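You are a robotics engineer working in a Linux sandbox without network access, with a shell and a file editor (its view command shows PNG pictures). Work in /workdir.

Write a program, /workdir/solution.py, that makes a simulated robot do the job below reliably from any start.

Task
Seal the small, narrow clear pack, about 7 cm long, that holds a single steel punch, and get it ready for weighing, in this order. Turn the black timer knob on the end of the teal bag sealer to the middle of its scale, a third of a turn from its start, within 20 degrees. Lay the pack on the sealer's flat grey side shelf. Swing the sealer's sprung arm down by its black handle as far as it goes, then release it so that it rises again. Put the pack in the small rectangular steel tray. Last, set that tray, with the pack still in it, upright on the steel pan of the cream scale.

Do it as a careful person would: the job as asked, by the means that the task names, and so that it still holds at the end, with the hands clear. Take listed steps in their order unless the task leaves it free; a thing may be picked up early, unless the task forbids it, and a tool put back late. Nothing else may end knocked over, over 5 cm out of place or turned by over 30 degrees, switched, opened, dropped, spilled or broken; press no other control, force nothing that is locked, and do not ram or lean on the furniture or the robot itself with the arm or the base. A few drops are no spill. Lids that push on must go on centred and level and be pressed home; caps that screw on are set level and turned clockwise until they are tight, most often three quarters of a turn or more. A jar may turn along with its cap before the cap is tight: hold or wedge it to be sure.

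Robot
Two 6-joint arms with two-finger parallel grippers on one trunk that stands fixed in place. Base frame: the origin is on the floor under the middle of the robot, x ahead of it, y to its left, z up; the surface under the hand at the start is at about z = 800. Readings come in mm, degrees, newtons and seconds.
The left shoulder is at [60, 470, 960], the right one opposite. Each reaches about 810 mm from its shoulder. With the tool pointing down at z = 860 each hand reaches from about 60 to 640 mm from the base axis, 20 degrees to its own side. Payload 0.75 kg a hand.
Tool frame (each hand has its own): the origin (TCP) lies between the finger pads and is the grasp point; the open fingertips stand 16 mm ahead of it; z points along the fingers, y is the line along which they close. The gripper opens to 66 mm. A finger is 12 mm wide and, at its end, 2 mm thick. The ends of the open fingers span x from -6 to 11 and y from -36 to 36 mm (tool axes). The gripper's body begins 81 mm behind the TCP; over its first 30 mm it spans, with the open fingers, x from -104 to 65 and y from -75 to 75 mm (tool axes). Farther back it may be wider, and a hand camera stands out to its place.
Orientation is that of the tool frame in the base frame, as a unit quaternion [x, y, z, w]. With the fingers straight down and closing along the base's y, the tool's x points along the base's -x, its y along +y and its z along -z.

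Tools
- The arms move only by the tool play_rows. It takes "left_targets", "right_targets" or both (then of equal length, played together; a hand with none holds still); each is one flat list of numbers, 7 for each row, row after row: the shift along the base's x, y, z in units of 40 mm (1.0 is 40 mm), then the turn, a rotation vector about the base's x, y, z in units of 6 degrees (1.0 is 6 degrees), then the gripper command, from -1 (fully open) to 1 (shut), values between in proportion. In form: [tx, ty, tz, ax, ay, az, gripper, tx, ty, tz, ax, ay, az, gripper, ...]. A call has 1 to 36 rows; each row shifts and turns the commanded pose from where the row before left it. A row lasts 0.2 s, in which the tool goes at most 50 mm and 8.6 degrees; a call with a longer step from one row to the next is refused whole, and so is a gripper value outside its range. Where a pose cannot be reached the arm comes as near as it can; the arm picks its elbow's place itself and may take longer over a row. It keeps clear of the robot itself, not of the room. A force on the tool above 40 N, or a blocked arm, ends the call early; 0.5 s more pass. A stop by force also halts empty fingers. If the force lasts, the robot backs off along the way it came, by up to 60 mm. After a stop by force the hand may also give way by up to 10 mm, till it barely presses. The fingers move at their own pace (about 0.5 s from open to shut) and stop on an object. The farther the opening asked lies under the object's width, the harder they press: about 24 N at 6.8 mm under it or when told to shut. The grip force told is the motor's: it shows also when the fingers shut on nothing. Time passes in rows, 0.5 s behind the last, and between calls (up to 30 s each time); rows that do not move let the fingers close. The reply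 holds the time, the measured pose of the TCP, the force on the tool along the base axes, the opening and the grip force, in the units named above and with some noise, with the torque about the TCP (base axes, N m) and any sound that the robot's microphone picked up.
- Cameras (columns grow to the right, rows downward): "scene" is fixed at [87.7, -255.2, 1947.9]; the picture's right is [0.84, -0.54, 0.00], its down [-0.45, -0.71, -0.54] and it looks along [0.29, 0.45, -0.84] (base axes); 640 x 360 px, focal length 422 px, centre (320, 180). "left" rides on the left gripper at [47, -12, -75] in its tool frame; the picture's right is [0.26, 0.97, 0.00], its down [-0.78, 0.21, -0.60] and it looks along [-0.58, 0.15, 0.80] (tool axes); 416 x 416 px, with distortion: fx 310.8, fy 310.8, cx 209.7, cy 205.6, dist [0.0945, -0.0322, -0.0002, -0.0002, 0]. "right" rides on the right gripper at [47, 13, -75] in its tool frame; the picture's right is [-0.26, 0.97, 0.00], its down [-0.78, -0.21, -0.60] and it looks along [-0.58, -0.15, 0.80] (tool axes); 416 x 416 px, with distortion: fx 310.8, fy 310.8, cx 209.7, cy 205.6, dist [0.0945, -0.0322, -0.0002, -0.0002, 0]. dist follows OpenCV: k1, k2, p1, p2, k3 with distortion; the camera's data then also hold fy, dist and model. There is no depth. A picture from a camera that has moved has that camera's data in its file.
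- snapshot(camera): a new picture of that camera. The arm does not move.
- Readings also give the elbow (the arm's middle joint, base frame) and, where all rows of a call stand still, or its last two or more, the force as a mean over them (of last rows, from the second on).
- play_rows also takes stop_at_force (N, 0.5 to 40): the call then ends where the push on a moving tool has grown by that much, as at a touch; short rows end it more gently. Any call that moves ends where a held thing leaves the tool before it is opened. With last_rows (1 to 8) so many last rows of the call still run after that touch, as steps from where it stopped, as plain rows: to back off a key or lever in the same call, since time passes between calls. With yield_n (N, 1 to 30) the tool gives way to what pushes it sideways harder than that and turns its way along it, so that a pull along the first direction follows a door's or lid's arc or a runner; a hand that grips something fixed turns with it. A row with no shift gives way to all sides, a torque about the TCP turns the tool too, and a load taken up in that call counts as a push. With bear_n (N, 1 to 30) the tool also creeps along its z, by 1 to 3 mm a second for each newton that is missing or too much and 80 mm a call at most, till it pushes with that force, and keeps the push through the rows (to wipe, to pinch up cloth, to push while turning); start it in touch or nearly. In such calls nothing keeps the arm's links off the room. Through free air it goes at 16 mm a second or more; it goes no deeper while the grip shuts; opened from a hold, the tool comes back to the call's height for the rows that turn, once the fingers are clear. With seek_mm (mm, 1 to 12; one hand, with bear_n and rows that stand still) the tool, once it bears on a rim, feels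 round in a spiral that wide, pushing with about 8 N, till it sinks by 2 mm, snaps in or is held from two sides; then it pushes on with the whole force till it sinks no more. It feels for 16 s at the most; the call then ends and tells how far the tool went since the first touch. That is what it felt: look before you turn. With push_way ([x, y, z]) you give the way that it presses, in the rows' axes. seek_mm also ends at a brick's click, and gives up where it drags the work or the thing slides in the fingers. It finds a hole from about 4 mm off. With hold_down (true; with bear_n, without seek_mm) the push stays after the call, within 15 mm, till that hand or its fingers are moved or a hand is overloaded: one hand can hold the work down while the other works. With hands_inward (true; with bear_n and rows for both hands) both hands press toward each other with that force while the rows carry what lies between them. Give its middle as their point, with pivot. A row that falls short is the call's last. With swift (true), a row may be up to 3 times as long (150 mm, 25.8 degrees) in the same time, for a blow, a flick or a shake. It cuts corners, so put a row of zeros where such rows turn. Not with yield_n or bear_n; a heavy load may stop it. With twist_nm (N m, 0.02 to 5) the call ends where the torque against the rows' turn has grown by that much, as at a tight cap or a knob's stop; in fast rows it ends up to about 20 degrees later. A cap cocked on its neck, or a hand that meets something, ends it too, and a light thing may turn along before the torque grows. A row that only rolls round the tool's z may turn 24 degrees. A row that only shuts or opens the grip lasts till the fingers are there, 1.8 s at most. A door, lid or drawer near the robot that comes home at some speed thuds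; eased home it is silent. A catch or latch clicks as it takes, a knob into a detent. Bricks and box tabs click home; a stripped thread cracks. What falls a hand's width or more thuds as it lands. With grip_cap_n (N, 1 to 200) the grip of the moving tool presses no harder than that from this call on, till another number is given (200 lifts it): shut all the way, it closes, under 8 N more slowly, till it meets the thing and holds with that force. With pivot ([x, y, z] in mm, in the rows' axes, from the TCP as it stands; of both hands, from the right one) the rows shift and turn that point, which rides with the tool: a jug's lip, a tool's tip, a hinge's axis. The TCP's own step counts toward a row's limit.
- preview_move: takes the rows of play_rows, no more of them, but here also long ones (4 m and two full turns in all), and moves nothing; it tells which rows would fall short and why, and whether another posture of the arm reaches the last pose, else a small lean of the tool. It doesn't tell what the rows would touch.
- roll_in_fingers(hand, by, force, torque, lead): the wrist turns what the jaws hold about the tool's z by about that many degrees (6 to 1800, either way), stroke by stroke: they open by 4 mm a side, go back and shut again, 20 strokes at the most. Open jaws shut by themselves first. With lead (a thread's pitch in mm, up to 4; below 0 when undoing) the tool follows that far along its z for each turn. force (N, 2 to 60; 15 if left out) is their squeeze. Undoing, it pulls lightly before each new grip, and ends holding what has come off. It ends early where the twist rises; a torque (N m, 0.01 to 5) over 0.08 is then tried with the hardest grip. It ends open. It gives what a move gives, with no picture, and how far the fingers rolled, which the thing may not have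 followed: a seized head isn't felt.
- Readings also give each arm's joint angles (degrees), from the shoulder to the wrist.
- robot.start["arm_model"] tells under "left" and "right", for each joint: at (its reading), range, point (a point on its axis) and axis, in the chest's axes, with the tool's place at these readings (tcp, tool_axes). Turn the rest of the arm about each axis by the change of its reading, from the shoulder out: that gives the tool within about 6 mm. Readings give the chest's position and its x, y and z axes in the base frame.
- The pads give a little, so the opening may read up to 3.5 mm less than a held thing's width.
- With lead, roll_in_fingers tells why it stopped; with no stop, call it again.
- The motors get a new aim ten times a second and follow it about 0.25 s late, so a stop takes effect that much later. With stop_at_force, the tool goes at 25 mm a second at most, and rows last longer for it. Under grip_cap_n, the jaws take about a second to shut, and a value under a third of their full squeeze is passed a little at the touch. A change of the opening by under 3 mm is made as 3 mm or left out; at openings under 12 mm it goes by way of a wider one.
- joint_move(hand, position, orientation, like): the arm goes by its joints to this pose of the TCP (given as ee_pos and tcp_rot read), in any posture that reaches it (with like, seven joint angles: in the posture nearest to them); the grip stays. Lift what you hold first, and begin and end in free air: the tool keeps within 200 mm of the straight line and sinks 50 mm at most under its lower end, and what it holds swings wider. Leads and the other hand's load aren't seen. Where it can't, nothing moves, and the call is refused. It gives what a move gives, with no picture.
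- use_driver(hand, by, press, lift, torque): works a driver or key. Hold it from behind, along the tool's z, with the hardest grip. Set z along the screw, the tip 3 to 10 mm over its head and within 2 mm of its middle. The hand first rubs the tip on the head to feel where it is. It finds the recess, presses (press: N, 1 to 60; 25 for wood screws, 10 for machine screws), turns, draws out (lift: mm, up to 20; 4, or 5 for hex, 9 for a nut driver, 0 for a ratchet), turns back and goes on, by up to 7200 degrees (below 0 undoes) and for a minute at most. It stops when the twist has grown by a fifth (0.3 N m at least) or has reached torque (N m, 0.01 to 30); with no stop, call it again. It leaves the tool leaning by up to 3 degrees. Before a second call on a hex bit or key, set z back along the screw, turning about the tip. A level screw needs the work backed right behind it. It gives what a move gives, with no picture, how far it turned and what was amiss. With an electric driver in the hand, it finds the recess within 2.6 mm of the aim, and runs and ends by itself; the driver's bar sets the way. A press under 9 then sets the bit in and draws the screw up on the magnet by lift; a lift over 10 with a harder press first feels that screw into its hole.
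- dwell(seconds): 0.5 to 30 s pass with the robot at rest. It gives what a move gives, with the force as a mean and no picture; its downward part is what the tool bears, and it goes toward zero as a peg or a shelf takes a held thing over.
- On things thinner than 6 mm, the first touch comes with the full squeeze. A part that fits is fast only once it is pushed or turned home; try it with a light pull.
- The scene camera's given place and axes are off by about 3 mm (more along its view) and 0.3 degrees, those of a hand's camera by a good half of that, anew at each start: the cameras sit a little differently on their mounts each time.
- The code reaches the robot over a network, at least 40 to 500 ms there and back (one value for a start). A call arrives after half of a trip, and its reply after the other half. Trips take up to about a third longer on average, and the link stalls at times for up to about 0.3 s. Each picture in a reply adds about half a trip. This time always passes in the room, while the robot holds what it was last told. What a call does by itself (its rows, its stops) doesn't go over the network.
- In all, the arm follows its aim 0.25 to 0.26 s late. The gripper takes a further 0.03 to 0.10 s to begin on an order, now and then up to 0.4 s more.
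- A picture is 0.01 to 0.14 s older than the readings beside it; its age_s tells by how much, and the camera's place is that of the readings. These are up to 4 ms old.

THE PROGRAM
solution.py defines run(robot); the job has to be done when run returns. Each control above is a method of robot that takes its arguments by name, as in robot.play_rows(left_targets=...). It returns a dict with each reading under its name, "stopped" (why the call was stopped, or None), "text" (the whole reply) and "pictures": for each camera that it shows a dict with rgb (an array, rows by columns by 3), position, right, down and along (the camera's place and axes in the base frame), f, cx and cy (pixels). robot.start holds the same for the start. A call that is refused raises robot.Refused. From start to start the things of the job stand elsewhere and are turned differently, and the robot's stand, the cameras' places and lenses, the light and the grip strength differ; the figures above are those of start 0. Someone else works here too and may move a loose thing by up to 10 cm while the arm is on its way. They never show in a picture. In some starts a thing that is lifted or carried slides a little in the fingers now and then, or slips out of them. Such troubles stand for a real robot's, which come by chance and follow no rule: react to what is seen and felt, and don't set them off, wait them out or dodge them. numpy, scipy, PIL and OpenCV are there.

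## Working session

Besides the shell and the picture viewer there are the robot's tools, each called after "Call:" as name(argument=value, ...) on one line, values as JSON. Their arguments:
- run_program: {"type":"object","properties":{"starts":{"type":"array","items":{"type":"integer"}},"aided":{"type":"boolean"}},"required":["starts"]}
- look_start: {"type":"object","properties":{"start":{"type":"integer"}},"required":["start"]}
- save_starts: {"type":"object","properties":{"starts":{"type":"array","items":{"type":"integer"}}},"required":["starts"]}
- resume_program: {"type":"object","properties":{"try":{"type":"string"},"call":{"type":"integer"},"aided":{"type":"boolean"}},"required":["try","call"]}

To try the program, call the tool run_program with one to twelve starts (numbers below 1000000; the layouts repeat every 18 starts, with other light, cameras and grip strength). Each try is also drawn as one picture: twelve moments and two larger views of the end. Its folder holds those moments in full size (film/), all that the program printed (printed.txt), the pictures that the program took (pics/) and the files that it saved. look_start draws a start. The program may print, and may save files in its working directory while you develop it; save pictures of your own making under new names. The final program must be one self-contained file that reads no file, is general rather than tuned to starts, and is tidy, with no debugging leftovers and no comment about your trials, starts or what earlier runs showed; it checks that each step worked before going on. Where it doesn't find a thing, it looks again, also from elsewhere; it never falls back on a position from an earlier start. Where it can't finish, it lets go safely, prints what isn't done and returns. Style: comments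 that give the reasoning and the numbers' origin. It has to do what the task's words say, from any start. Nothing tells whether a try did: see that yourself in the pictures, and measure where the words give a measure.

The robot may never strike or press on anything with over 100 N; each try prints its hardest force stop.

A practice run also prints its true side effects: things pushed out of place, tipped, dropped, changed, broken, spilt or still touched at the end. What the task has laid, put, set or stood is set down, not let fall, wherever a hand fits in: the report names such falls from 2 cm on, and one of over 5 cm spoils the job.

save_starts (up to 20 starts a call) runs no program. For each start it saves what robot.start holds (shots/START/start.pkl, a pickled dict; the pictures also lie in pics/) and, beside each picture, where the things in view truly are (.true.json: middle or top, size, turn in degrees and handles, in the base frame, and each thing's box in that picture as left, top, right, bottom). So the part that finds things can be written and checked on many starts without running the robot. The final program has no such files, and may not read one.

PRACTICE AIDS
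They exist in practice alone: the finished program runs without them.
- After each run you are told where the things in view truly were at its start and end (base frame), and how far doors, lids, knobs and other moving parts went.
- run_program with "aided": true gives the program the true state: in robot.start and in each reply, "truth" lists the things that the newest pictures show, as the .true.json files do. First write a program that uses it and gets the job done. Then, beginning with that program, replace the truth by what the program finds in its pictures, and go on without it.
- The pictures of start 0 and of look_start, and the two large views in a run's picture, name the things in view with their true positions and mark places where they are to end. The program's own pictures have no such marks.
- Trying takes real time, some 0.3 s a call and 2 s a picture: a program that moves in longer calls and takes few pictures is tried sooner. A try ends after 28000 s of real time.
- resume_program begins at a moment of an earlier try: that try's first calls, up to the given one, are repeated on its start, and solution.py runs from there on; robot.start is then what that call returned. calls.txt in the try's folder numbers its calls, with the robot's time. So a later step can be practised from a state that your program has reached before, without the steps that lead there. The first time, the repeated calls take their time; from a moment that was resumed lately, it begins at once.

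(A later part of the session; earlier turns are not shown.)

Call:
run_program(starts=[10085,4021,0,1,2,6,10,11,15,17], aided=true)

```text
start 10085: the program ran to its end; ended at 288 s after 196 calls; force stops 0; side effects: none; picture: runs/015_start10085/film.png
truly, at the start (base frame, mm): sealing time dial middle [321.0, 200.0, 833.0], turned to 0.0 degrees (shut 0.0, open 240.0); wrapped punch middle [319.0, -29.0, 808.0], turned 158.0 degrees; sealer tray top [510.0, 148.0, 875.0], turned -90.0 degrees; sealer arm middle [509.0, 200.0, 976.0], turned to -0.0 degrees (shut 0.0, open 22.0); parts tray top [317.0, -207.0, 804.0], turned -105.0 degrees; small parts tray middle [317.0, -207.0, 810.0], turned -105.0 degrees; scale pan top [604.0, -99.0, 870.0], turned 90.0 degrees
truly, at the end (base frame, mm): sealing time dial middle [321.0, 200.0, 833.0], turned to 117.5 degrees (shut 0.0, open 240.0); wrapped punch middle [608.0, -99.0, 891.0]; sealer tray top [510.0, 148.0, 875.0], turned -90.0 degrees; sealer arm middle [509.0, 200.0, 976.0], turned to -0.0 degrees (shut 0.0, open 22.0); parts tray top [605.0, -103.0, 874.0], turned -117.0 degrees; small parts tray middle [605.0, -103.0, 880.0], turned -117.0 degrees; scale pan top [604.0, -99.0, 870.0], turned 90.0 degrees
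truly, parts that move: sealing time dial turns from 0 (shut) to 240 (open) degrees: 0 at the start, 0 to 117.5 on the way, 117.5 at the end; sealer arm turns from 0 (shut) to 22 (open) degrees: -0 at the start, -0 to 22 on the way, -0 at the end; tare key slides from 0 (shut) to 2 (open) mm: -0 at the start, -0 to -0 on the way, -0 at the end; scale's power key slides from 0 (shut) to 2 (open) mm: -0 at the start, -0 to -0 on the way, -0 at the end
weigh: the tray slipped out of the fingers
All done.

start 4021: the program ran to its end; ended at 274 s after 190 calls; force stops 0; side effects: none; picture: runs/015_start4021/film.png
truly, at the start (base frame, mm): sealing time dial middle [371.0, 200.0, 833.0], turned to 0.0 degrees (shut 0.0, open 240.0); wrapped punch middle [444.0, -36.0, 808.0], turned 106.0 degrees; sealer tray top [560.0, 148.0, 875.0], turned -90.0 degrees; sealer arm middle [559.0, 200.0, 976.0], turned to -0.0 degrees (shut 0.0, open 22.0); parts tray top [444.0, -178.0, 804.0], turned 147.0 degrees; small parts tray middle [444.0, -178.0, 810.0], turned 147.0 degrees; scale pan top [654.0, -99.0, 870.0], turned 90.0 degrees
truly, at the end (base frame, mm): sealing time dial middle [371.0, 200.0, 833.0], turned to 116.4 degrees (shut 0.0, open 240.0); wrapped punch middle [653.0, -94.0, 885.0]; sealer tray top [560.0, 148.0, 875.0], turned -90.0 degrees; sealer arm middle [559.0, 200.0, 976.0], turned to -0.0 degrees (shut 0.0, open 22.0); parts tray top [664.0, -98.0, 874.0], turned -134.0 degrees; small parts tray middle [664.0, -98.0, 880.0], turned -134.0 degrees; scale pan top [654.0, -99.0, 870.0], turned 90.0 degrees
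truly, parts that move: sealing time dial turns from 0 (shut) to 240 (open) degrees: 0 at the start, 0 to 116.4 on the way, 116.4 at the end; sealer arm turns from 0 (shut) to 22 (open) degrees: -0 at the start, -0 to 22 on the way, -0 at the end; tare key slides from 0 (shut) to 2 (open) mm: -0 at the start, -0 to -0 on the way, -0 at the end; scale's power key slides from 0 (shut) to 2 (open) mm: -0 at the start, -0 to -0 on the way, -0 at the end
All done.

start 0: the program ran to its end; ended at 444 s after 275 calls; force stops 0; side effects: none; picture: runs/015_start0/film.png
truly, at the start (base frame, mm): sealing time dial middle [371.0, 400.0, 833.0], turned to 0.0 degrees (shut 0.0, open 240.0); wrapped punch middle [485.0, 154.0, 808.0], turned 67.0 degrees; sealer tray top [560.0, 348.0, 875.0], turned -90.0 degrees; sealer arm middle [559.0, 400.0, 976.0], turned to -0.0 degrees (shut 0.0, open 22.0); parts tray top [392.0, -35.0, 804.0], turned 69.0 degrees; small parts tray middle [392.0, -35.0, 810.0], turned 69.0 degrees; scale pan top [654.0, 101.0, 870.0], turned 90.0 degrees; inspection stamp middle [450.0, -700.0, 835.0], turned -90.0 degrees
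truly, at the end (base frame, mm): sealing time dial middle [371.0, 400.0, 833.0], turned to 120.2 degrees (shut 0.0, open 240.0); wrapped punch middle [676.0, 118.0, 891.0]; sealer tray top [560.0, 348.0, 875.0], turned -90.0 degrees; sealer arm middle [559.0, 400.0, 976.0], turned to -0.0 degrees (shut 0.0, open 22.0); parts tray top [664.0, 100.0, 874.0], turned 119.0 degrees; small parts tray middle [664.0, 100.0, 880.0], turned 119.0 degrees; scale pan top [654.0, 101.0, 870.0], turned 90.0 degrees; bag sealer middle [580.0, 338.0, 857.0], turned -90.0 degrees; inspection stamp middle [450.0, -700.0, 835.0], turned -90.0 degrees
truly, parts that move: sealing time dial turns from 0 (shut) to 240 (open) degrees: 0 at the start, 0 to 120.2 on the way, 120.2 at the end; sealer arm turns from 0 (shut) to 22 (open) degrees: -0 at the start, -0 to 22 on the way, -0 at the end; tare key slides from 0 (shut) to 2 (open) mm: -0 at the start, -0 to -0 on the way, -0 at the end; scale's power key slides from 0 (shut) to 2 (open) mm: -0 at the start, -0 to -0 on the way, -0 at the end; degreaser spray trigger turns from 0 (shut) to 20 (open) degrees: -0 at the start, -0 to -0 on the way, -0 at the end
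lay_on_shelf: the pack slipped out of the fingers
weigh: the tray slipped out of the fingers
weigh: the tray slipped out of the fingers
weigh: the tray slipped out of the fingers
All done.

start 1: the program ran to its end; ended at 259 s after 183 calls; force stops 0; side effects: none; picture: runs/015_start1/film.png
truly, at the start (base frame, mm): sealing time dial middle [371.0, 200.0, 833.0], turned to 0.0 degrees (shut 0.0, open 240.0); wrapped punch middle [464.0, -20.0, 808.0], turned 3.0 degrees; sealer tray top [560.0, 148.0, 875.0], turned -90.0 degrees; sealer arm middle [559.0, 200.0, 976.0], turned to -0.0 degrees (shut 0.0, open 22.0); parts tray top [409.0, -144.0, 804.0], turned -48.0 degrees; small parts tray middle [409.0, -144.0, 810.0], turned -48.0 degrees; scale pan top [654.0, -99.0, 870.0], turned 90.0 degrees
truly, at the end (base frame, mm): sealing time dial middle [371.0, 200.0, 833.0], turned to 119.5 degrees (shut 0.0, open 240.0); wrapped punch middle [676.0, -82.0, 887.0]; sealer tray top [560.0, 148.0, 875.0], turned -90.0 degrees; sealer arm middle [559.0, 200.0, 976.0], turned to -0.0 degrees (shut 0.0, open 22.0); parts tray top [654.0, -93.0, 874.0], turned -121.0 degrees; small parts tray middle [654.0, -93.0, 880.0], turned -121.0 degrees; scale pan top [654.0, -99.0, 870.0], turned 90.0 degrees
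truly, parts that move: sealing time dial turns from 0 (shut) to 240 (open) degrees: 0 at the start, 0 to 119.5 on the way, 119.5 at the end; sealer arm turns from 0 (shut) to 22 (open) degrees: -0 at the start, -0 to 22 on the way, -0 at the end; scale's power key slides from 0 (shut) to 2 (open) mm: -0 at the start, -0 to -0 on the way, -0 at the end; tare key slides from 0 (shut) to 2 (open) mm: -0 at the start, -0 to -0 on the way, -0 at the end
All done.

start 2: the program ran to its end; ended at 326 s after 203 calls; force stops 0; side effects: none; picture: runs/015_start2/film.png
truly, at the start (base frame, mm): sealing time dial middle [371.0, 200.0, 833.0], turned to 0.0 degrees (shut 0.0, open 240.0); wrapped punch middle [402.0, -23.0, 808.0], turned -119.0 degrees; sealer tray top [560.0, 148.0, 875.0], turned -90.0 degrees; sealer arm middle [559.0, 200.0, 976.0], turned to -0.0 degrees (shut 0.0, open 22.0); parts tray top [342.0, -176.0, 804.0], turned -83.0 degrees; small parts tray middle [342.0, -176.0, 810.0], turned -83.0 degrees; scale pan top [654.0, -99.0, 870.0], turned 90.0 degrees
truly, at the end (base frame, mm): sealing time dial middle [371.0, 200.0, 833.0], turned to 119.6 degrees (shut 0.0, open 240.0); wrapped punch middle [644.0, -97.0, 890.0]; sealer tray top [560.0, 148.0, 875.0], turned -90.0 degrees; sealer arm middle [559.0, 200.0, 976.0], turned to -0.0 degrees (shut 0.0, open 22.0); parts tray top [644.0, -97.0, 874.0], turned -121.0 degrees; small parts tray middle [644.0, -97.0, 880.0], turned -121.0 degrees; scale pan top [654.0, -99.0, 870.0], turned 90.0 degrees
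truly, parts that move: sealing time dial turns from 0 (shut) to 240 (open) degrees: 0 at the start, 0 to 119.6 on the way, 119.6 at the end; sealer arm turns from 0 (shut) to 22 (open) degrees: -0 at the start, -0 to 22 on the way, -0 at the end; tare key slides from 0 (shut) to 2 (open) mm: -0 at the start, -0 to -0 on the way, -0 at the end; scale's power key slides from 0 (shut) to 2 (open) mm: -0 at the start, -0 to -0 on the way, -0 at the end
All done.

start 6: the program ran to its end; ended at 392 s after 233 calls; force stops 0; side effects: none; picture: runs/015_start6/film.png
truly, at the start (base frame, mm): sealing time dial middle [371.0, 200.0, 833.0], turned to 0.0 degrees (shut 0.0, open 240.0); wrapped punch middle [468.0, -2.0, 808.0], turned -82.0 degrees; sealer tray top [560.0, 148.0, 875.0], turned -90.0 degrees; sealer arm middle [559.0, 200.0, 976.0], turned to -0.0 degrees (shut 0.0, open 22.0); parts tray top [419.0, -160.0, 804.0], turned -135.0 degrees; small parts tray middle [419.0, -160.0, 810.0], turned -135.0 degrees; scale pan top [654.0, -99.0, 870.0], turned 90.0 degrees
truly, at the end (base frame, mm): sealing time dial middle [371.0, 200.0, 833.0], turned to 115.9 degrees (shut 0.0, open 240.0); wrapped punch middle [531.0, 99.0, 892.0]; sealer tray top [560.0, 148.0, 875.0], turned -90.0 degrees; sealer arm middle [559.0, 200.0, 976.0], turned to -0.0 degrees (shut 0.0, open 22.0); parts tray top [419.0, -160.0, 804.0], turned -135.0 degrees; small parts tray middle [419.0, -160.0, 810.0], turned -135.0 degrees; scale pan top [654.0, -99.0, 870.0], turned 90.0 degrees
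truly, parts that move: sealing time dial turns from 0 (shut) to 240 (open) degrees: 0 at the start, 0 to 115.9 on the way, 115.9 at the end; sealer arm turns from 0 (shut) to 22 (open) degrees: -0 at the start, -0 to 22 on the way, -0 at the end; tare key slides from 0 (shut) to 2 (open) mm: -0 at the start, -0 to -0 on the way, -0 at the end; scale's power key slides from 0 (shut) to 2 (open) mm: -0 at the start, -0 to -0 on the way, -0 at the end
seal: it found no way there; nothing moved
seal: it found no way there; nothing moved
seal: it found no way there; nothing moved
seal: it found no way there; nothing moved
seal: it found no way there; nothing moved
seal: it found no way there; nothing moved
Not done: swing the sealer's arm down and up; put the pack in the tray; set the tray on the scale

start 10: the program ran to its end; ended at 262 s after 180 calls; force stops 0; side effects: none; picture: runs/015_start10/film.png
truly, at the start (base frame, mm): sealing time dial middle [371.0, 400.0, 833.0], turned to 0.0 degrees (shut 0.0, open 240.0); wrapped punch middle [409.0, 187.0, 808.0], turned -103.0 degrees; sealer tray top [560.0, 348.0, 875.0], turned -90.0 degrees; sealer arm middle [559.0, 400.0, 976.0], turned to -0.0 degrees (shut 0.0, open 22.0); parts tray top [381.0, -49.0, 804.0], turned 36.0 degrees; small parts tray middle [381.0, -49.0, 810.0], turned 36.0 degrees; scale pan top [654.0, 101.0, 870.0], turned 90.0 degrees
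truly, at the end (base frame, mm): sealing time dial middle [371.0, 400.0, 833.0], turned to 115.1 degrees (shut 0.0, open 240.0); wrapped punch middle [659.0, 86.0, 890.0]; sealer tray top [560.0, 348.0, 875.0], turned -90.0 degrees; sealer arm middle [559.0, 400.0, 976.0], turned to -0.0 degrees (shut 0.0, open 22.0); parts tray top [657.0, 95.0, 874.0], turned 118.0 degrees; small parts tray middle [657.0, 95.0, 880.0], turned 118.0 degrees; scale pan top [654.0, 101.0, 870.0], turned 90.0 degrees; bag sealer middle [580.0, 338.0, 857.0], turned -90.0 degrees
truly, parts that move: sealing time dial turns from 0 (shut) to 240 (open) degrees: 0 at the start, 0 to 115.1 on the way, 115.1 at the end; sealer arm turns from 0 (shut) to 22 (open) degrees: -0 at the start, -0 to 22 on the way, -0 at the end; tare key slides from 0 (shut) to 2 (open) mm: -0 at the start, -0 to -0 on the way, -0 at the end; scale's power key slides from 0 (shut) to 2 (open) mm: -0 at the start, -0 to -0 on the way, -0 at the end
All done.

start 11: the program ran to its end; ended at 419 s after 264 calls; force stops 0; side effects: none; picture: runs/015_start11/film.png
truly, at the start (base frame, mm): sealing time dial middle [371.0, 100.0, 833.0], turned to 0.0 degrees (shut 0.0, open 240.0); wrapped punch middle [371.0, -179.0, 808.0], turned -98.0 degrees; sealer arm middle [559.0, 100.0, 976.0], turned to -0.0 degrees (shut 0.0, open 22.0); parts tray top [483.0, -226.0, 804.0], turned 103.0 degrees; small parts tray middle [483.0, -226.0, 810.0], turned 103.0 degrees; scale pan top [654.0, -200.0, 870.0], turned 90.0 degrees
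truly, at the end (base frame, mm): sealing time dial middle [372.0, 99.0, 833.0], turned to 126.4 degrees (shut 0.0, open 240.0); wrapped punch middle [652.0, -192.0, 891.0]; sealer arm middle [559.0, 99.0, 976.0], turned to -0.0 degrees (shut 0.0, open 22.0); parts tray top [659.0, -191.0, 874.0], turned 49.0 degrees; small parts tray middle [659.0, -191.0, 880.0], turned 49.0 degrees; scale pan top [654.0, -200.0, 870.0], turned 90.0 degrees
truly, parts that move: sealing time dial turns from 0 (shut) to 240 (open) degrees: 0 at the start, 0 to 126.4 on the way, 126.4 at the end; sealer arm turns from 0 (shut) to 22 (open) degrees: -0 at the start, -0 to 22 on the way, -0 at the end; scale's power key slides from 0 (shut) to 2 (open) mm: -0 at the start, -0 to -0 on the way, -0 at the end; tare key slides from 0 (shut) to 2 (open) mm: -0 at the start, -0 to -0 on the way, -0 at the end
fill_tray: the pack came down on the tray's rim
All done.

start 15: the program ran to its end; ended at 358 s after 218 calls; force stops 1, the hardest at 40 N; side effects: none; picture: runs/015_start15/film.png
truly, at the start (base frame, mm): sealing time dial middle [321.0, 250.0, 833.0], turned to 0.0 degrees (shut 0.0, open 240.0); wrapped punch middle [429.0, 23.0, 808.0], turned -178.0 degrees; sealer tray top [510.0, 198.0, 875.0], turned -90.0 degrees; sealer arm middle [509.0, 250.0, 976.0], turned to -0.0 degrees (shut 0.0, open 22.0); parts tray top [351.0, -149.0, 804.0], turned 171.0 degrees; small parts tray middle [351.0, -149.0, 810.0], turned 171.0 degrees; scale pan top [604.0, -49.0, 870.0], turned 90.0 degrees; bag sealer middle [530.0, 189.0, 857.0], turned -90.0 degrees
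truly, at the end (base frame, mm): wrapped punch middle [613.0, -53.0, 890.0]; sealer tray top [510.0, 198.0, 875.0], turned -90.0 degrees; sealer arm middle [509.0, 250.0, 976.0], turned to -0.0 degrees (shut 0.0, open 22.0); parts tray top [613.0, -33.0, 874.0], turned -125.0 degrees; small parts tray middle [613.0, -33.0, 880.0], turned -125.0 degrees; scale pan top [604.0, -49.0, 870.0], turned 90.0 degrees; bag sealer middle [530.0, 188.0, 857.0], turned -90.0 degrees
truly, parts that move: sealing time dial turns from 0 (shut) to 240 (open) degrees: 0 at the start, 0 to 121.1 on the way, 121.1 at the end; sealer arm turns from 0 (shut) to 22 (open) degrees: -0 at the start, -0 to 22 on the way, -0 at the end; tare key slides from 0 (shut) to 2 (open) mm: -0 at the start, -0 to -0 on the way, -0 at the end; scale's power key slides from 0 (shut) to 2 (open) mm: -0 at the start, -0 to -0 on the way, -0 at the end
fill_tray: the left arm was stopped (left hand): the force on the tool passed its limit at 40 N (the readings are from after the stop); the commanded pose is now the measured one
weigh: the tray slipped out of the fingers
All done.

start 17: the program ran to its end; ended at 296 s after 206 calls; force stops 0; side effects: none; picture: runs/015_start17/film.png
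truly, at the start (base frame, mm): sealing time dial middle [321.0, 350.0, 833.0], turned to 0.0 degrees (shut 0.0, open 240.0); wrapped punch middle [426.0, 107.0, 808.0], turned 1.0 degrees; sealer tray top [510.0, 298.0, 875.0], turned -90.0 degrees; sealer arm middle [509.0, 350.0, 976.0], turned to -0.0 degrees (shut 0.0, open 22.0); parts tray top [350.0, -58.0, 804.0], turned -5.0 degrees; small parts tray middle [350.0, -58.0, 810.0], turned -5.0 degrees; scale pan top [604.0, 51.0, 870.0], turned 90.0 degrees; inspection stamp middle [400.0, -750.0, 835.0], turned -90.0 degrees
truly, at the end (base frame, mm): sealing time dial middle [321.0, 350.0, 833.0], turned to 120.6 degrees (shut 0.0, open 240.0); wrapped punch middle [608.0, 47.0, 891.0]; sealer tray top [510.0, 298.0, 875.0], turned -90.0 degrees; sealer arm middle [509.0, 350.0, 976.0], turned to -0.0 degrees (shut 0.0, open 22.0); parts tray top [603.0, 51.0, 874.0], turned -15.0 degrees; small parts tray middle [603.0, 51.0, 880.0], turned -15.0 degrees; scale pan top [604.0, 51.0, 870.0], turned 90.0 degrees; bag sealer middle [530.0, 289.0, 857.0], turned -90.0 degrees; inspection stamp middle [400.0, -750.0, 835.0], turned -90.0 degrees
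truly, parts that move: sealing time dial turns from 0 (shut) to 240 (open) degrees: 0 at the start, 0 to 120.6 on the way, 120.6 at the end; sealer arm turns from 0 (shut) to 22 (open) degrees: -0 at the start, -0 to 22 on the way, -0 at the end; tare key slides from 0 (shut) to 2 (open) mm: -0 at the start, -0 to -0 on the way, -0 at the end; scale's power key slides from 0 (shut) to 2 (open) mm: -0 at the start, -0 to -0 on the way, -0 at the end; degreaser spray trigger turns from 0 (shut) to 20 (open) degrees: -0 at the start, -0 to -0 on the way, -0 at the end
All done.
```

```bash
cd /workdir && cat > dev/sec.sh <<'EOF'
#!/bin/bash
# sec.sh run from to
awk -v a=$2 -v b=$3 '($0 ~ /^[0-9]/ && $1+0>=a && $1+0<=b) || (p && /^[^0-9]/) {print; p=1; next} {p=0}' runs/${1/_/_start}/spy.txt | grep -v "${4:-press_down<lower}" | tr -s ' ' | cut -c1-${5:-230}
EOF
chmod +x dev/sec.sh; python3 dev/digest.py 015
```

```text
015_start0 d.99 d.99 d.95 d.99 d.99 d.98 d.00 P1.11/0.48 [pl c1.1 l10/10] e1 pe(2,-0,0.51) 
  !!57 lay_on_shelf: the pack slipped out of the fingers
   P1.16/0.06 [pl c2.0 l0/15] e-0 pe(2,-4,0.54) e1 P1.44/0.58 h[-0.-1.50.] P1.39/0.73 [pl c0.2 l25/25] P1.42/0.71 [pl c0.2 l25/25] T.98 P0.05 T.96 e2 pe(4,-3,0.6) e1 T.97 P1.15/0.07 [tl c0.7 l45/45] T.98 P1.12/0.08 [tl c0.7 l45/45] T.98 e0 
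  !!185 weigh: the tray slipped out of the fingers
   T.98 P1.16/0.91 [tl c2.1 l40/40] T.80 e3 
  !!209 weigh: the tray slipped out of the fingers
   T.98 P1.03/0.35 [tl c0.7 l45/45] T.99 e0 
  !!233 weigh: the tray slipped out of the fingers
   T.98 P1.01/0.32 [tl c0.7 l45/45] T.99 e0 e4 T.93 P1.03/0.05 OK
015_start1 d.99 d.97 d.97 d.99 d.99 d.99 d.00 P0.97/0.47 [pr c4.9 l35/50] e8 pe(-10,-1,0.69) e8 pe(-3,0,0.54) e7 P1.27/0.34 h[0.1.50.] P1.31/0.57 [pr c1.8 l50/35] P1.18/0.53 [pr c1.4 l50/35] T.96 P0.04 T.00 e4 pe(3,-8,0.46) e7 T.00 P1.11/0.19 [tr c0.9 l45/45] T.93 P1.18/0.15 [tr c0.7 l45/45] T.85 e9 e11 T.93 P0.86/0.19 OK
015_start10 d.99 d.99 d.98 d.99 d.98 d.99 d.98 P1.23/0.43 [pl c2.7 l15/15] e2 pe(3,-6,0.61) e-1 P1.49/0.77 h[0.-2.50.] P1.49/0.77 [pl c2.5 l35/35] P1.48/0.75 [pl c2.5 l35/35] T.98 P0.09/0.01 T.94 e-2 pe(6,-3,0.65) e7 T.96 P1.24/0.61 [tl c1.2 l45/45] T.99 P1.25/0.46 [tl c1.2 l45/45] T.96 e7 e9 T.97 P1.19/0.06 OK
015_start10085 d.95 d.94 d.99 d.96 d.95 d.99 d.96 P1.32/0.48 [pl c2.2 l25/25] e2 pe(-3,-10,0.6) e1 P1.20/0.45 h[-0.-9.50.] P1.41/0.15 [pr c1.6 l45/30] P1.40/0.52 [pr c1.9 l45/30] T.98 P T.96 e8 pe(-6,3,0.5) e1 T.96 P1.37/0.28 [tr c0.8 l30/30] T.95 P1.13 [tr c0.7 l40/40] T.93 e-2 
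  !!156 weigh: the tray slipped out of the fingers
   T.95 P1.36/0.22 [tr c0.6 l30/30] T.93 e1 e4 T.96 P1.03/0.30 OK
015_start11 d.97 d.99 d.90 d.99 d.99 d.84 d.99 d.99 d.98 d.99 d.00 d.98 d.99 T.97 P0.23/0.18 P1.30/0.50 [pr c1.4 l35/35] e2 pe(9,-11,0.65) e2 pe(-4,2,0.72) 
  92   MOVED wrapped punch [371.0, -179.0, 808.0] -> [368.0, -190.0, 817.0] None None
   e-1 P1.45/0.44 h[0.-1.0.] P1.45/0.45 [pr c0.5 l35/35] P1.50/0.33 [pr c0.8 l35/35] T.00 P0.05 
  146   MOVED small parts tray [483.0, -226.0, 810.0] -> [456.0, -185.0, 810.0] 102.0 0
   
  147   MOVED small parts tray [456.0, -185.0, 810.0] -> [450.0, -175.0, 810.0] 101.0 0
   T- e-1 pe(2,-6,0.67) e14 
  !!174 fill_tray: the pack came down on the tray's rim
   e2 P1.35/0.08 [pr c0.0 l15/15] T.00 P0.07 T.00 e0 pe(6,1,0.59) e1 T.99 P1.54/0.34 [tr c0.7 l30/30] T.97 P1.01/0.16 [tr c0.2 l30/30] T.94 e3 e6 T.97 P1.16/0.29 OK
015_start15 d.99 d.99 d.97 d.96 d.97 d.99 d.99 P1.19/0.24 [pl c4.5 l-5/10] e1 pe(2,-0,0.48) e0 P1.26/0.60 h[-0.-8.0.] P1.33/0.63 [pl c2.9 l40/40] P1.23/0.41 [pl c2.9 l40/40] T.97 P T.97 
  !!113 fill_tray: the left arm was stopped (left hand): the force on the tool passed its limit at 40 N (the readings 
   P1.31/0.16 [pl c3.0 l40/40] T.99 P0.00 T.98 e2 pe(0,2,0.55) e3 T.97 P1.32/0.03 [tr c1.0 l40/40] T.98 P1.26/0.27 [tr c0.5 l40/40] T.95 e3 
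  !!176 weigh: the tray slipped out of the fingers
   T.99 P1.26/0.15 [tr c0.6 l40/40] T.94 e3 e1 T.99 P0.87/0.02 OK
015_start17 d.99 d.96 d.98 d.96 d.98 d.99 d.97 P1.01/0.30 [pl c0.7 l10/10] e-0 pe(8,-1,0.51) e0 pe(-2,1,0.52) e0 P1.02/0.43 h[0.0.0.] P1.15/0.31 [pl c0.2 l25/25] P1.15/0.21 [pl c0.2 l25/25] T.00 P0.00 T.00 e-0 pe(10,-5,0.62) e-0 pe(0,1,0.53) e2 T.98 P1.50/0.13 [tl c0.4 l40/40] T.98 P1.53/0.14 [tl c0.4 l40/40] T.99 e1 e6 T.98 P1.39/0.20 OK
015_start2 d.99 d.98 d.93 d.97 d.94 d.93 d.97 P1.31/0.32 [pl c2.0 l30/30] e0 pe(4,-12,0.7) e4 P1.09/0.71 h[-0.9.50.] P0.76/0.50 P0.79/0.51 T.97 P P0.07 T.94 P0.08 P0.16/0.07 P1.11/0.62 [pl c3.3 l40/40] P0.78/0.41 P0.74/0.51 P1.09/0.62 [pl c3.2 l40/40] T.00 P0.36/0.20 T.99 e6 pe(-6,14,0.43) e-3 T.96 P1.06/0.10 [tr c0.7 l40/40] T.95 P1.09/0.09 [tr c0.4 l40/40] T.93 e4 e3 T.93 P0.89/0.13 OK
015_start4021 d.99 d.97 d.99 d.98 d.97 d.00 d.98 P1.27/0.15 [pr c5.4 l35/50] e5 pe(2,6,0.55) e-7 P1.42/0.65 h[0.-14.0.] P1.42/0.58 [pr c1.4 l50/35] P1.43/0.55 [pr c1.4 l50/35] T.98 P0.00 T.00 e-5 pe(14,14,0.54) e-5 pe(0,1,0.47) e7 T.96 P1.50/0.27 [tr c0.7 l45/45] T.97 P1.50/0.25 [tr c0.7 l45/45] T.97 e11 e4 T.92 P0.92/0.33 OK
015_start6 d.99 d.99 d.99 d.99 d.99 d.00 d.99 P1.09/0.62 [pl c5.5 l40/40] e-1 pe(6,3,0.68) e-3 P1.49/0.39 h[0.-6.50.] 
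  !!100 seal: it found no way there; nothing moved
   h[0.-6.0.] 
  !!125 seal: it found no way there; nothing moved
   h[0.-6.0.] 
  !!150 seal: it found no way there; nothing moved
   h[0.-6.0.] 
  !!175 seal: it found no way there; nothing moved
   h[-0.-6.0.] 
  !!200 seal: it found no way there; nothing moved
   h[-0.-6.0.] 
  !!225 seal: it found no way there; nothing moved
   
  !!227 Not done: swing the sealer's arm down and up; put the pack in the tray; set the tray on the scale
  
```

```bash
cd /workdir && dev/sec.sh 015_11 141 150; echo; dev/sec.sh 015_0 52 58; echo; dev/sec.sh 015_0 181 189;echo; dev/sec.sh 015_0 205 211; echo; dev/sec.sh 015_0 229 235; echo; dev/sec.sh 015_0 253 262; echo;  dev/sec.sh 015_10085 152 158; echo; dev/sec.sh 015_15 172 178
```

```text
141 233.1 r join go<watch_pack [466.9 -3.6 967.6] cmd [ 1.9 3.9 10.4] got [ 162. 465.8 -188.7] f [-15. -19. -3.] w 65.6 [51. 40. 51. -8. 65. 18.] 
142 snap 23 right watch_pack<seek<prepare
 > find_packs_close (['1.50 [516.4 10.2 875. ] 30', '0.33 [494.2 5.4 875. ] -5'], 'true [524.0, 15.0, 892.0] None tilt None')
 > seek pack right cost 0.8 lean 35 grip 35 roll 0 
143 235.1 r join go<watch_tray [ 460.6 -11.4 1074.7] cmd [-3.6 -4.9 27.3] got [ -6.3 -7.8 107.1] f [16. 20. 8.] w 65.6 [51. 30. 51. -8. 66. 18.] 
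144 236.7 r join go<watch_tray [486.4 -88.7 988. ] cmd [ 0.1 -1.4 2.7] got [ 25.8 -77.3 -86.7] f [-0. 1. 3.] w 65.6 [44. 34. 56. -6. 74. 61.] 
145 238.2 r join go<watch_tray [ 488.4 -171.6 917.3] cmd [ 0.3 -1.5 3.2] got [ 2. -82.9 -70.7] f [2. 3. 3.] w 65.6 [ 37. 37. 61. -5. 82. 105.] 
146 snap 24 right watch_tray<seek_room<fill_tray
 > find_tray_close ('[ 479.5 -229.1 797.7] 103 tilt [-0.6 0.5 -0. ] sup 1.00', 'true [483.0, -226.0, 810.0] 103.0 tilt 0')
 > find_packs_close (['0.05 [ 513.1 -232.7 802.3] -82'], 'true [524.0, 15.0, 892.0] None tilt None')
 MOVED small parts tray [483.0, -226.0, 810.0] -> [456.0, -185.0, 810.0] 102.0 0
147 241.6 r join go<seek_room [ 478. -224.1 861.6] cmd [ 0.3 -0.1 3.4] got [-10.4 -52.5 -55.7] f [3. 2. 4.] w 65.6 [ 42. 44. 68. -30. 87. 126.] 
 MOVED small parts tray [456.0, -185.0, 810.0] -> [450.0, -175.0, 810.0] 101.0 0
148 snap 25 right check_tray<seek_room<fill_tray
 > find_tray_close (None, 'true [450.0, -175.0, 810.0] 101.0 tilt 0')
149 246.9 r join go<take [ 507.4 -105.4 924. ] cmd [ 3.1 5.2 33.2] got [ 29.4 118.7 62.4] f [ 1. -0. -7.] w 65.6 [ 46. 39. 60. -22. 69. 76.] 
150 248.5 r join go<take [ 508.1 3.7 1043.8] cmd [-2.7 -0.2 40. ] got [ 0.7 109.1 119.8] f [ 1. 1. -6.] w 65.6 [ 50. 34. 54. -14. 50. 26.] 

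52 97.5 l play lower<take [488.5 158.4 817.8] cmd [0. 0. 8.1] got [-0.2 0.1 0.2] f [-0. 0. 4.] w 65.8 
 > lower early 0.8
53 snap 10 left punch_offset<take<lay_on_shelf
 > find_punch_end (array([ 1.5, -0.4]), np.float64(0.51))
 MOVED wrapped punch [485.0, 154.0, 808.0] -> [491.0, 164.0, 817.0] None None
54 103.8 l play shut<take [490.7 163.3 817.6] cmd [0. 0. 0.] got [ 2.2 4.9 -0.2] f [ 8. -4. 7.] w 30.6 
55 104.7 l play shut<take [490.7 163.3 817.6] cmd [0. 0. 0.] got [0. 0. 0.] f [ 8. -3. 6.] w 30.6 
56 106.7 l play reach<take [488.4 157.5 859.3] cmd [ 4.2 -4.6 62.3] got [-2.3 -5.8 41.7] f [10. -6. -5.] w 11.3 
57 108.5 l play reach<put [487.9 156.1 931.6] cmd [-3.1 1.8 74.1] got [-0.5 -1.4 72.3] f [-1. 0. -8.] w 0.0 
lay_on_shelf: the pack slipped out of the fingers
58 109.6 l join go<park [ 485. 158. 1024.4] cmd [-1.9 1.7 22.1] got [-2.9 1.9 92.8] f [ 16. -13. 5.] w 0.0 [36. 20. 72. -0. 68. 4.] 

181 299.9 l play lower<take [369.8 -21.7 819.8] cmd [0. 0. 8.] got [-0.4 0.1 0. ] f [-1. 1. 3.] w 23.7 
 > lower early 0.2
182 301.0 l play shut<take [369.5 -21.4 819.9] cmd [0. 0. 0.] got [-0.3 0.3 0.1] f [ 4. -5. 2.] w 2.8 
183 301.9 l play shut<take [369.5 -21.4 819.9] cmd [0. 0. 0.] got [0. 0. 0.] f [ 4. -4. 2.] w 2.8 
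 MOVED wrapped punch [405.0, -39.0, 822.0] -> [404.0, -37.0, 855.0] None None
 MOVED small parts tray [401.0, -40.0, 810.0] -> [399.0, -38.0, 843.0] 68.0 3
184 303.5 l play reach<take [367.6 -19.4 855.2] cmd [ 0.7 -5.1 63. ] got [-1.9 2. 35.3] f [ 0. 1. -11.] w 2.5 
 MOVED wrapped punch [404.0, -37.0, 855.0] -> [476.0, -9.0, 821.0] None None
 MOVED small parts tray [399.0, -38.0, 843.0] -> [457.0, -7.0, 810.0] 75.0 0
185 305.9 l play reach<put [438.4 9.6 854.5] cmd [ 72.1 34.4 -26.8] got [70.8 29. -0.7] f [-2. 0. 0.] w 0.0 stopped in row 5 (left hand): the held thing left the tool; the commanded pose is now the measured one
weigh: the tray slipped out of the fingers
186 307.9 l play reach<back_off [443.3 24.4 916.3] cmd [ 4.1 17.8 73.9] got [ 4.9 14.8 61.8] f [ 14. -13. -4.] w 0.0 
187 309.0 l play reach<back_off [439.4 27.5 907.7] cmd [ -3.4 2.6 -27.3] got [-3.9 3.1 -8.6] f [ 5. -3. 5.] w 0.0 
188 310.5 l join go<park [ 439.3 253.9 1054.2] cmd [-4. 3.4 14.6] got [ -0.1 226.4 146.5] f [14. -5. 3.] w 0.0 [ 19. 8. 84. 25. 80. -44.] 
189 312.0 l join go<park [ 304.9 469.7 1156. ] cmd [-5.8 1.8 4.9] got [-134.4 215.8 101.8] f [10. -0. 7.] w 0.0 [ 0. -19. 91. 0. 108. -0.] 

206 340.4 l play lower<take [463. 46.7 823.1] cmd [0. 0. 9.9] got [-0.4 0.3 0.2] f [1. 2. 2.] w 24.4 
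 > lower early 2.8
 MOVED wrapped punch [476.0, -9.0, 821.0] -> [477.0, -3.0, 821.0] None None
207 341.5 l play shut<take [462. 46.4 822.7] cmd [0. 0. 0.] got [-1. -0.3 -0.4] f [ 4. -6. 2.] w 3.0 
208 342.5 l play shut<take [461.9 46.4 822.7] cmd [0. 0. 0.] got [-0.1 0. 0. ] f [ 3. -6. 1.] w 3.0 
209 344.8 l play reach<take [463.3 47.5 863.7] cmd [ 5.6 -2.2 63.7] got [ 1.4 1.1 41. ] f [ 1. -0. 1.] w 0.0 stopped in row 5 (left hand): the held thing left the tool; the commanded pose is now the measured one
weigh: the tray slipped out of the fingers
210 346.8 l play reach<back_off [450.3 48.5 925.1] cmd [-16.4 2.4 73.3] got [-13. 1. 61.4] f [ 10. -14. -5.] w 0.0 
211 348.0 l play reach<back_off [446.3 51.8 917.9] cmd [ -2.9 2.6 -25.5] got [-4. 3.3 -7.2] f [ 3. -4. 3.] w 0.0 

230 378.7 l play lower<take [434.6 5.6 820.1] cmd [ 0. 0. 10.3] got [-0.2 0. 0.1] f [ 3. -3. 3.] w 24.6 
 > lower early 0.4
 MOVED wrapped punch [479.0, -2.0, 821.0] -> [488.0, -4.0, 821.0] None None
 MOVED small parts tray [459.0, -4.0, 810.0] -> [468.0, -6.0, 810.0] 78.0 0
231 379.8 l play shut<take [433.2 5.7 819.9] cmd [0. 0. 0.] got [-1.4 0.1 -0.2] f [-2. 0. 3.] w 3.0 
232 380.8 l play shut<take [433.3 5.8 819.9] cmd [0. 0. 0.] got [0.1 0.1 0. ] f [-2. 0. 2.] w 3.0 
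233 383.0 l play reach<take [433.1 7.8 859.4] cmd [ 1.6 -3. 63.7] got [-0.2 2. 39.5] f [-2. 0. 0.] w 0.0 stopped in row 5 (left hand): the held thing left the tool; the commanded pose is now the measured one
weigh: the tray slipped out of the fingers
234 385.0 l play reach<back_off [439.1 23.9 918.1] cmd [ 6.6 17.3 75.4] got [ 6. 16.1 58.7] f [-1. -0. -8.] w 0.0 
235 386.1 l play reach<back_off [438.1 25.1 913.5] cmd [ -3.5 0.5 -26.4] got [-1. 1.2 -4.6] f [ 6. -4. 3.] w 0.0 

253 414.2 l play lower<take [441.2 4.5 820. ] cmd [0. 0. 7.8] got [-0.5 0. 0. ] f [ 6. -5. 2.] w 24.2 
 > lower early 0.4
 MOVED wrapped punch [488.0, -3.0, 821.0] -> [496.0, -5.0, 821.0] None None
 MOVED small parts tray [467.0, -5.0, 810.0] -> [475.0, -8.0, 810.0] 75.0 0
254 415.4 l play shut<take [440.6 4.3 820.1] cmd [0. 0. 0.] got [-0.6 -0.2 0.1] f [ 4. -4. 3.] w 2.8 
255 416.4 l play shut<take [440.6 4.3 820.1] cmd [0. 0. 0.] got [0. 0. 0.] f [ 4. -3. 2.] w 2.8 
 MOVED wrapped punch [496.0, -5.0, 821.0] -> [496.0, -4.0, 851.0] None None
 MOVED small parts tray [475.0, -8.0, 810.0] -> [474.0, -5.0, 842.0] 74.0 4
256 417.9 l play reach<take [439.9 7.2 854.5] cmd [ 5.5 -1.1 64.9] got [-0.7 2.9 34.4] f [ -1. -1. -11.] w 2.5 
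 MOVED wrapped punch [496.0, -4.0, 851.0] -> [497.0, -1.0, 919.0] None None
 MOVED small parts tray [474.0, -5.0, 842.0] -> [475.0, -2.0, 910.0] 74.0 4
257 419.7 l play reach<put [440.9 9.4 923.3] cmd [-3.7 4.1 69.1] got [ 1. 2.2 68.8] f [ 0. -1. -11.] w 2.5 
 MOVED wrapped punch [497.0, -1.0, 919.0] -> [591.0, 59.0, 921.0] None None
 MOVED small parts tray [475.0, -2.0, 910.0] -> [570.0, 50.0, 911.0] 96.0 5
258 421.7 l play reach<put [533.7 48.5 926. ] cmd [ 96. 40.2 -22.2] got [92.8 39.1 2.7] f [-18. 12. -1.] w 2.5 
 MOVED wrapped punch [591.0, 59.0, 921.0] -> [678.0, 120.0, 919.0] None None
 MOVED small parts tray [570.0, 50.0, 911.0] -> [663.0, 104.0, 910.0] 119.0 4
259 423.6 l play reach<put [628.5 89. 925.3] cmd [94.4 40.5 2. ] got [94.8 40.5 -0.7] f [-23. 12. -2.] w 2.5 
260 424.6 l play reach<put [631.6 87.4 929.8] cmd [-0.9 -3.5 4. ] got [ 3.1 -1.6 4.5] f [-24. 12. -3.] w 2.5 
 MOVED wrapped punch [681.0, 119.0, 924.0] -> [677.0, 118.0, 904.0] None None
 MOVED small parts tray [666.0, 102.0, 914.0] -> [662.0, 101.0, 894.0] 118.0 4
261 426.0 l play lower<put [627.8 86.7 910. ] cmd [ -3.9 -0.1 -24.6] got [ -3.8 -0.7 -19.8] f [2. 0. 3.] w 2.5 
 MOVED wrapped punch [677.0, 118.0, 904.0] -> [677.0, 119.0, 893.0] None None
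 MOVED small parts tray [662.0, 101.0, 894.0] -> [663.0, 101.0, 883.0] 118.0 3
262 427.1 l play lower<put [628.4 87. 898.7] cmd [ 0.6 0.5 -13.4] got [ 0.6 0.3 -11.3] f [ 2. -0. 5.] w 2.5 

152 230.0 r play lower<take [ 277.9 -202.4 818.9] cmd [0. 0. 8.7] got [-2.3 -1.1 0.6] f [ 4. 3. -3.] w 24.6 
 > lower early -1.8
 MOVED small parts tray [314.0, -206.0, 810.0] -> [320.0, -208.0, 810.0] -106.0 0
153 231.0 r play shut<take [ 277.7 -202.4 819.2] cmd [0. 0. 0.] got [-0.2 0. 0.3] f [3. 3. 3.] w 2.3 
154 231.8 r play shut<take [ 277.7 -202.4 819.2] cmd [0. 0. 0.] got [0. 0. 0.] f [2. 4. 2.] w 2.3 
 MOVED wrapped punch [324.0, -207.0, 821.0] -> [323.0, -209.0, 853.0] None None
 MOVED small parts tray [320.0, -208.0, 810.0] -> [318.0, -210.0, 842.0] -107.0 2
155 233.2 r play reach<take [ 278.5 -204.1 853.9] cmd [ 6.2 4.2 48.2] got [ 0.8 -1.7 34.7] f [ 2. -0. -11.] w 2.3 
 MOVED wrapped punch [323.0, -209.0, 853.0] -> [399.0, -178.0, 820.0] None None
 MOVED small parts tray [318.0, -210.0, 842.0] -> [382.0, -180.0, 810.0] -104.0 0
156 235.6 r play reach<put [ 373.4 -164.3 853.3] cmd [ 94.1 37.3 -11.7] got [94.9 39.8 -0.6] f [-2. -0. -1.] w 0.0 stopped in row 6 (right hand): the held thing left the tool; the commanded pose is now the measured one
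weigh: the tray slipped out of the fingers
157 237.5 r play reach<back_off [ 369.1 -177.8 909.3] cmd [ -2.8 -13.6 64.2] got [ -4.3 -13.5 56. ] f [ 6. 5. -7.] w 0.0 
158 239.1 r join go<park [ 381.7 -284.6 1030.9] cmd [ 0.3 -0.9 17. ] got [ 12.6 -106.8 121.6] f [ 2. 1. -9.] w 0.0 [ 17. -7. 108. 27. 67. -40.] 

173 290.8 r play lower<take [ 352.2 -105. 822.9] cmd [0. 0. 7.3] got [ 0. 0. -0.1] f [-1. -3. 3.] w 23.5 
 > lower early 2.9
174 291.9 r play shut<take [ 352.1 -105.7 822.8] cmd [0. 0. 0.] got [-0.1 -0.7 -0.1] f [-1. -4. 4.] w 2.7 
175 292.8 r play shut<take [ 352. -105.7 822.8] cmd [0. 0. 0.] got [-0.1 0. 0. ] f [-1. -2. 4.] w 2.7 
 MOVED wrapped punch [339.0, -150.0, 820.0] -> [345.0, -143.0, 822.0] None None
176 295.4 r play reach<take [ 351.5 -105.9 863.3] cmd [ 2.7 4.7 57. ] got [-0.5 -0.2 40.5] f [-2. -5. -0.] w 0.0 stopped in row 5 (right hand): the held thing left the tool; the commanded pose is now the measured one
weigh: the tray slipped out of the fingers
177 297.3 r play reach<back_off [ 336. -100.4 920.2] cmd [-15.5 7.3 69.8] got [-15.5 5.5 56.9] f [ 1. 0. -9.] w 0.0 
178 298.9 r join go<park [ 402.8 -329.7 1043.7] cmd [-0.5 -2. 16. ] got [ 66.8 -229.3 123.5] f [ 0. 1. -8.] w 0.0 [ 34. 0. 96. -23. 83. 52.] 
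```

```bash
cd /workdir && dev/sec.sh 015_15 110 116; echo; dev/sec.sh 015_6 93 104
```

```text
110 snap 17 left watch_tray<seek_room<fill_tray
 > find_tray_close ('[ 348.1 -152.9 800. ] 168 tilt [-0.5 -0.6 0.5] sup 0.97', 'true [351.0, -149.0, 810.0] 171.0 tilt 0')
 > find_packs_close ([], 'true [483.0, 165.0, 892.0] None tilt None')
111 187.4 l join go<seek_room [ 335. -148. 861.1] cmd [ 3.9 -4.3 12. ] got [ 56.7 -38.2 -11.8] f [-7. 27. 2.] w 65.9 [ 74. 58. 42. 146. -55. -120.] 
112 snap 18 left check_tray<seek_room<fill_tray
 > find_tray_close ('[ 349.1 -149.6 802.3] 170 tilt [ 1.6 -0.2 -0.8] sup 0.97', 'true [351.0, -149.0, 810.0] 171.0 tilt 0')
113 192.1 l join go<take [ 337.6 -154.5 918.6] cmd [-0.3 1.2 95.1] got [ 2.6 -6.5 57.5] f [-5. 19. -1.] w 65.9 [ 74. 53. 42. 146. -55. -120.] stopped (left hand): the force on the tool passed its limit at 40 N (the readings are fr
fill_tray: the left arm was stopped (left hand): the force on the tool passed its limit at 40 N (the readings are from after the stop); the commanded pose is now the measured one
114 194.1 l join go<park [ 518.5 -57.2 1211.8] cmd [-8.4 10.6 34.9] got [180.9 97.3 293.2] f [ 8. -14. -10.] w 65.9 [ 49. 29. 58. 98. -0. -81.] 
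115 196.0 l join go<park [ 480.8 144.4 1220.7] cmd [-9.8 6. 19.3] got [-37.7 201.6 8.9] f [17. -9. 7.] w 65.9 [ 25. 6. 74. 48. 54. -40.] 
116 198.0 l join go<park [ 305.4 469.8 1155.4] cmd [-6.3 1.7 5.5] got [-175.4 325.4 -65.3] f [12. -2. 9.] w 65.9 [ 0. -19. 91. 0. 108. 0.] 

93 161.0 l play press_down<swing_lever [407.3 200.3 938.3] cmd [ 0. 0. -3.] got [ 0.4 -0.2 -0.1] f [ 3. -2. 23.] w 0.0 
94 162.2 l play press_down<swing_lever [408.1 199.3 938.3] cmd [ 0. 0. -3.] got [ 0.8 -1. 0. ] f [ 2. -0. 22.] w 0.0 
95 163.2 l play press_down<swing_lever [408.6 198.9 938.3] cmd [ 0. 0. -3.] got [ 0.5 -0.4 0. ] f [ 2. -1. 29.] w 0.0 
96 167.0 l play swing_lever<seal [ 437.3 200.6 1066.3] cmd [ 32.7 0.4 147.1] got [ 28.7 1.7 128. ] f [-12. 10. -8.] w 0.1 
97 168.4 l play reach<swing_lever [ 463. 200. 1110.1] cmd [26.5 0.6 47.2] got [25.7 -0.6 43.8] f [-19. 13. -14.] w 0.0 
98 170.3 l join go<park [ 305. 469.2 1155.8] cmd [-5.9 0.6 5.1] got [-158. 269.2 45.7] f [12. -2. 8.] w 0.0 [ 0. -19. 91. 0. 108. 0.] 
99 snap 13 scene views<seal<<lambda>
100 173.2 r join go<watch_pack [ 486.2 -186.8 1239.3] cmd [-0.1 1.5 10.1] got [185.8 282.6 81.1] f [-14. -6. -10.] w 66.0 [ 19. 2. 78. 53. 54. -49.] 
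seal: it found no way there; nothing moved
101 175.5 r join go<park [ 305. -469.8 1156.6] cmd [-5.9 -1.7 4.3] got [-181.2 -283. -82.7] f [12. 1. 9.] w 66.0 [ -0. -19. 91. 0. 108. -0.] 
102 snap 14 scene views<survey<<lambda>
 > find_sealer [372.1 206.6 800. ] -0
 > find_scale [ 656. -100. 800.] 0
 > spot ('tray', ['[ 417.2 -156.8 800. ] 44'], 'true [419.0, -160.0, 810.0] -135.0 tilt 0')
 > spot ('pack', ['[527.8 101.4 875. ] 30'], 'true [531.0, 99.0, 892.0] None tilt None')
103 181.7 l play open<swing_lever [ 302.1 469.9 1155. ] cmd [0. 0. 0.] got [-1.5 0.1 -0.2] f [ 4. 0. -1.] w 66.0 
104 183.5 l join go<swing_lever [ 463.8 206.9 1111.6] cmd [ 1.8 -1.9 6.1] got [ 161.7 -263. -43.4] f [-18. 12. -12.] w 66.0 [ 35. 22. 50. -6. 100. 34.] 
```

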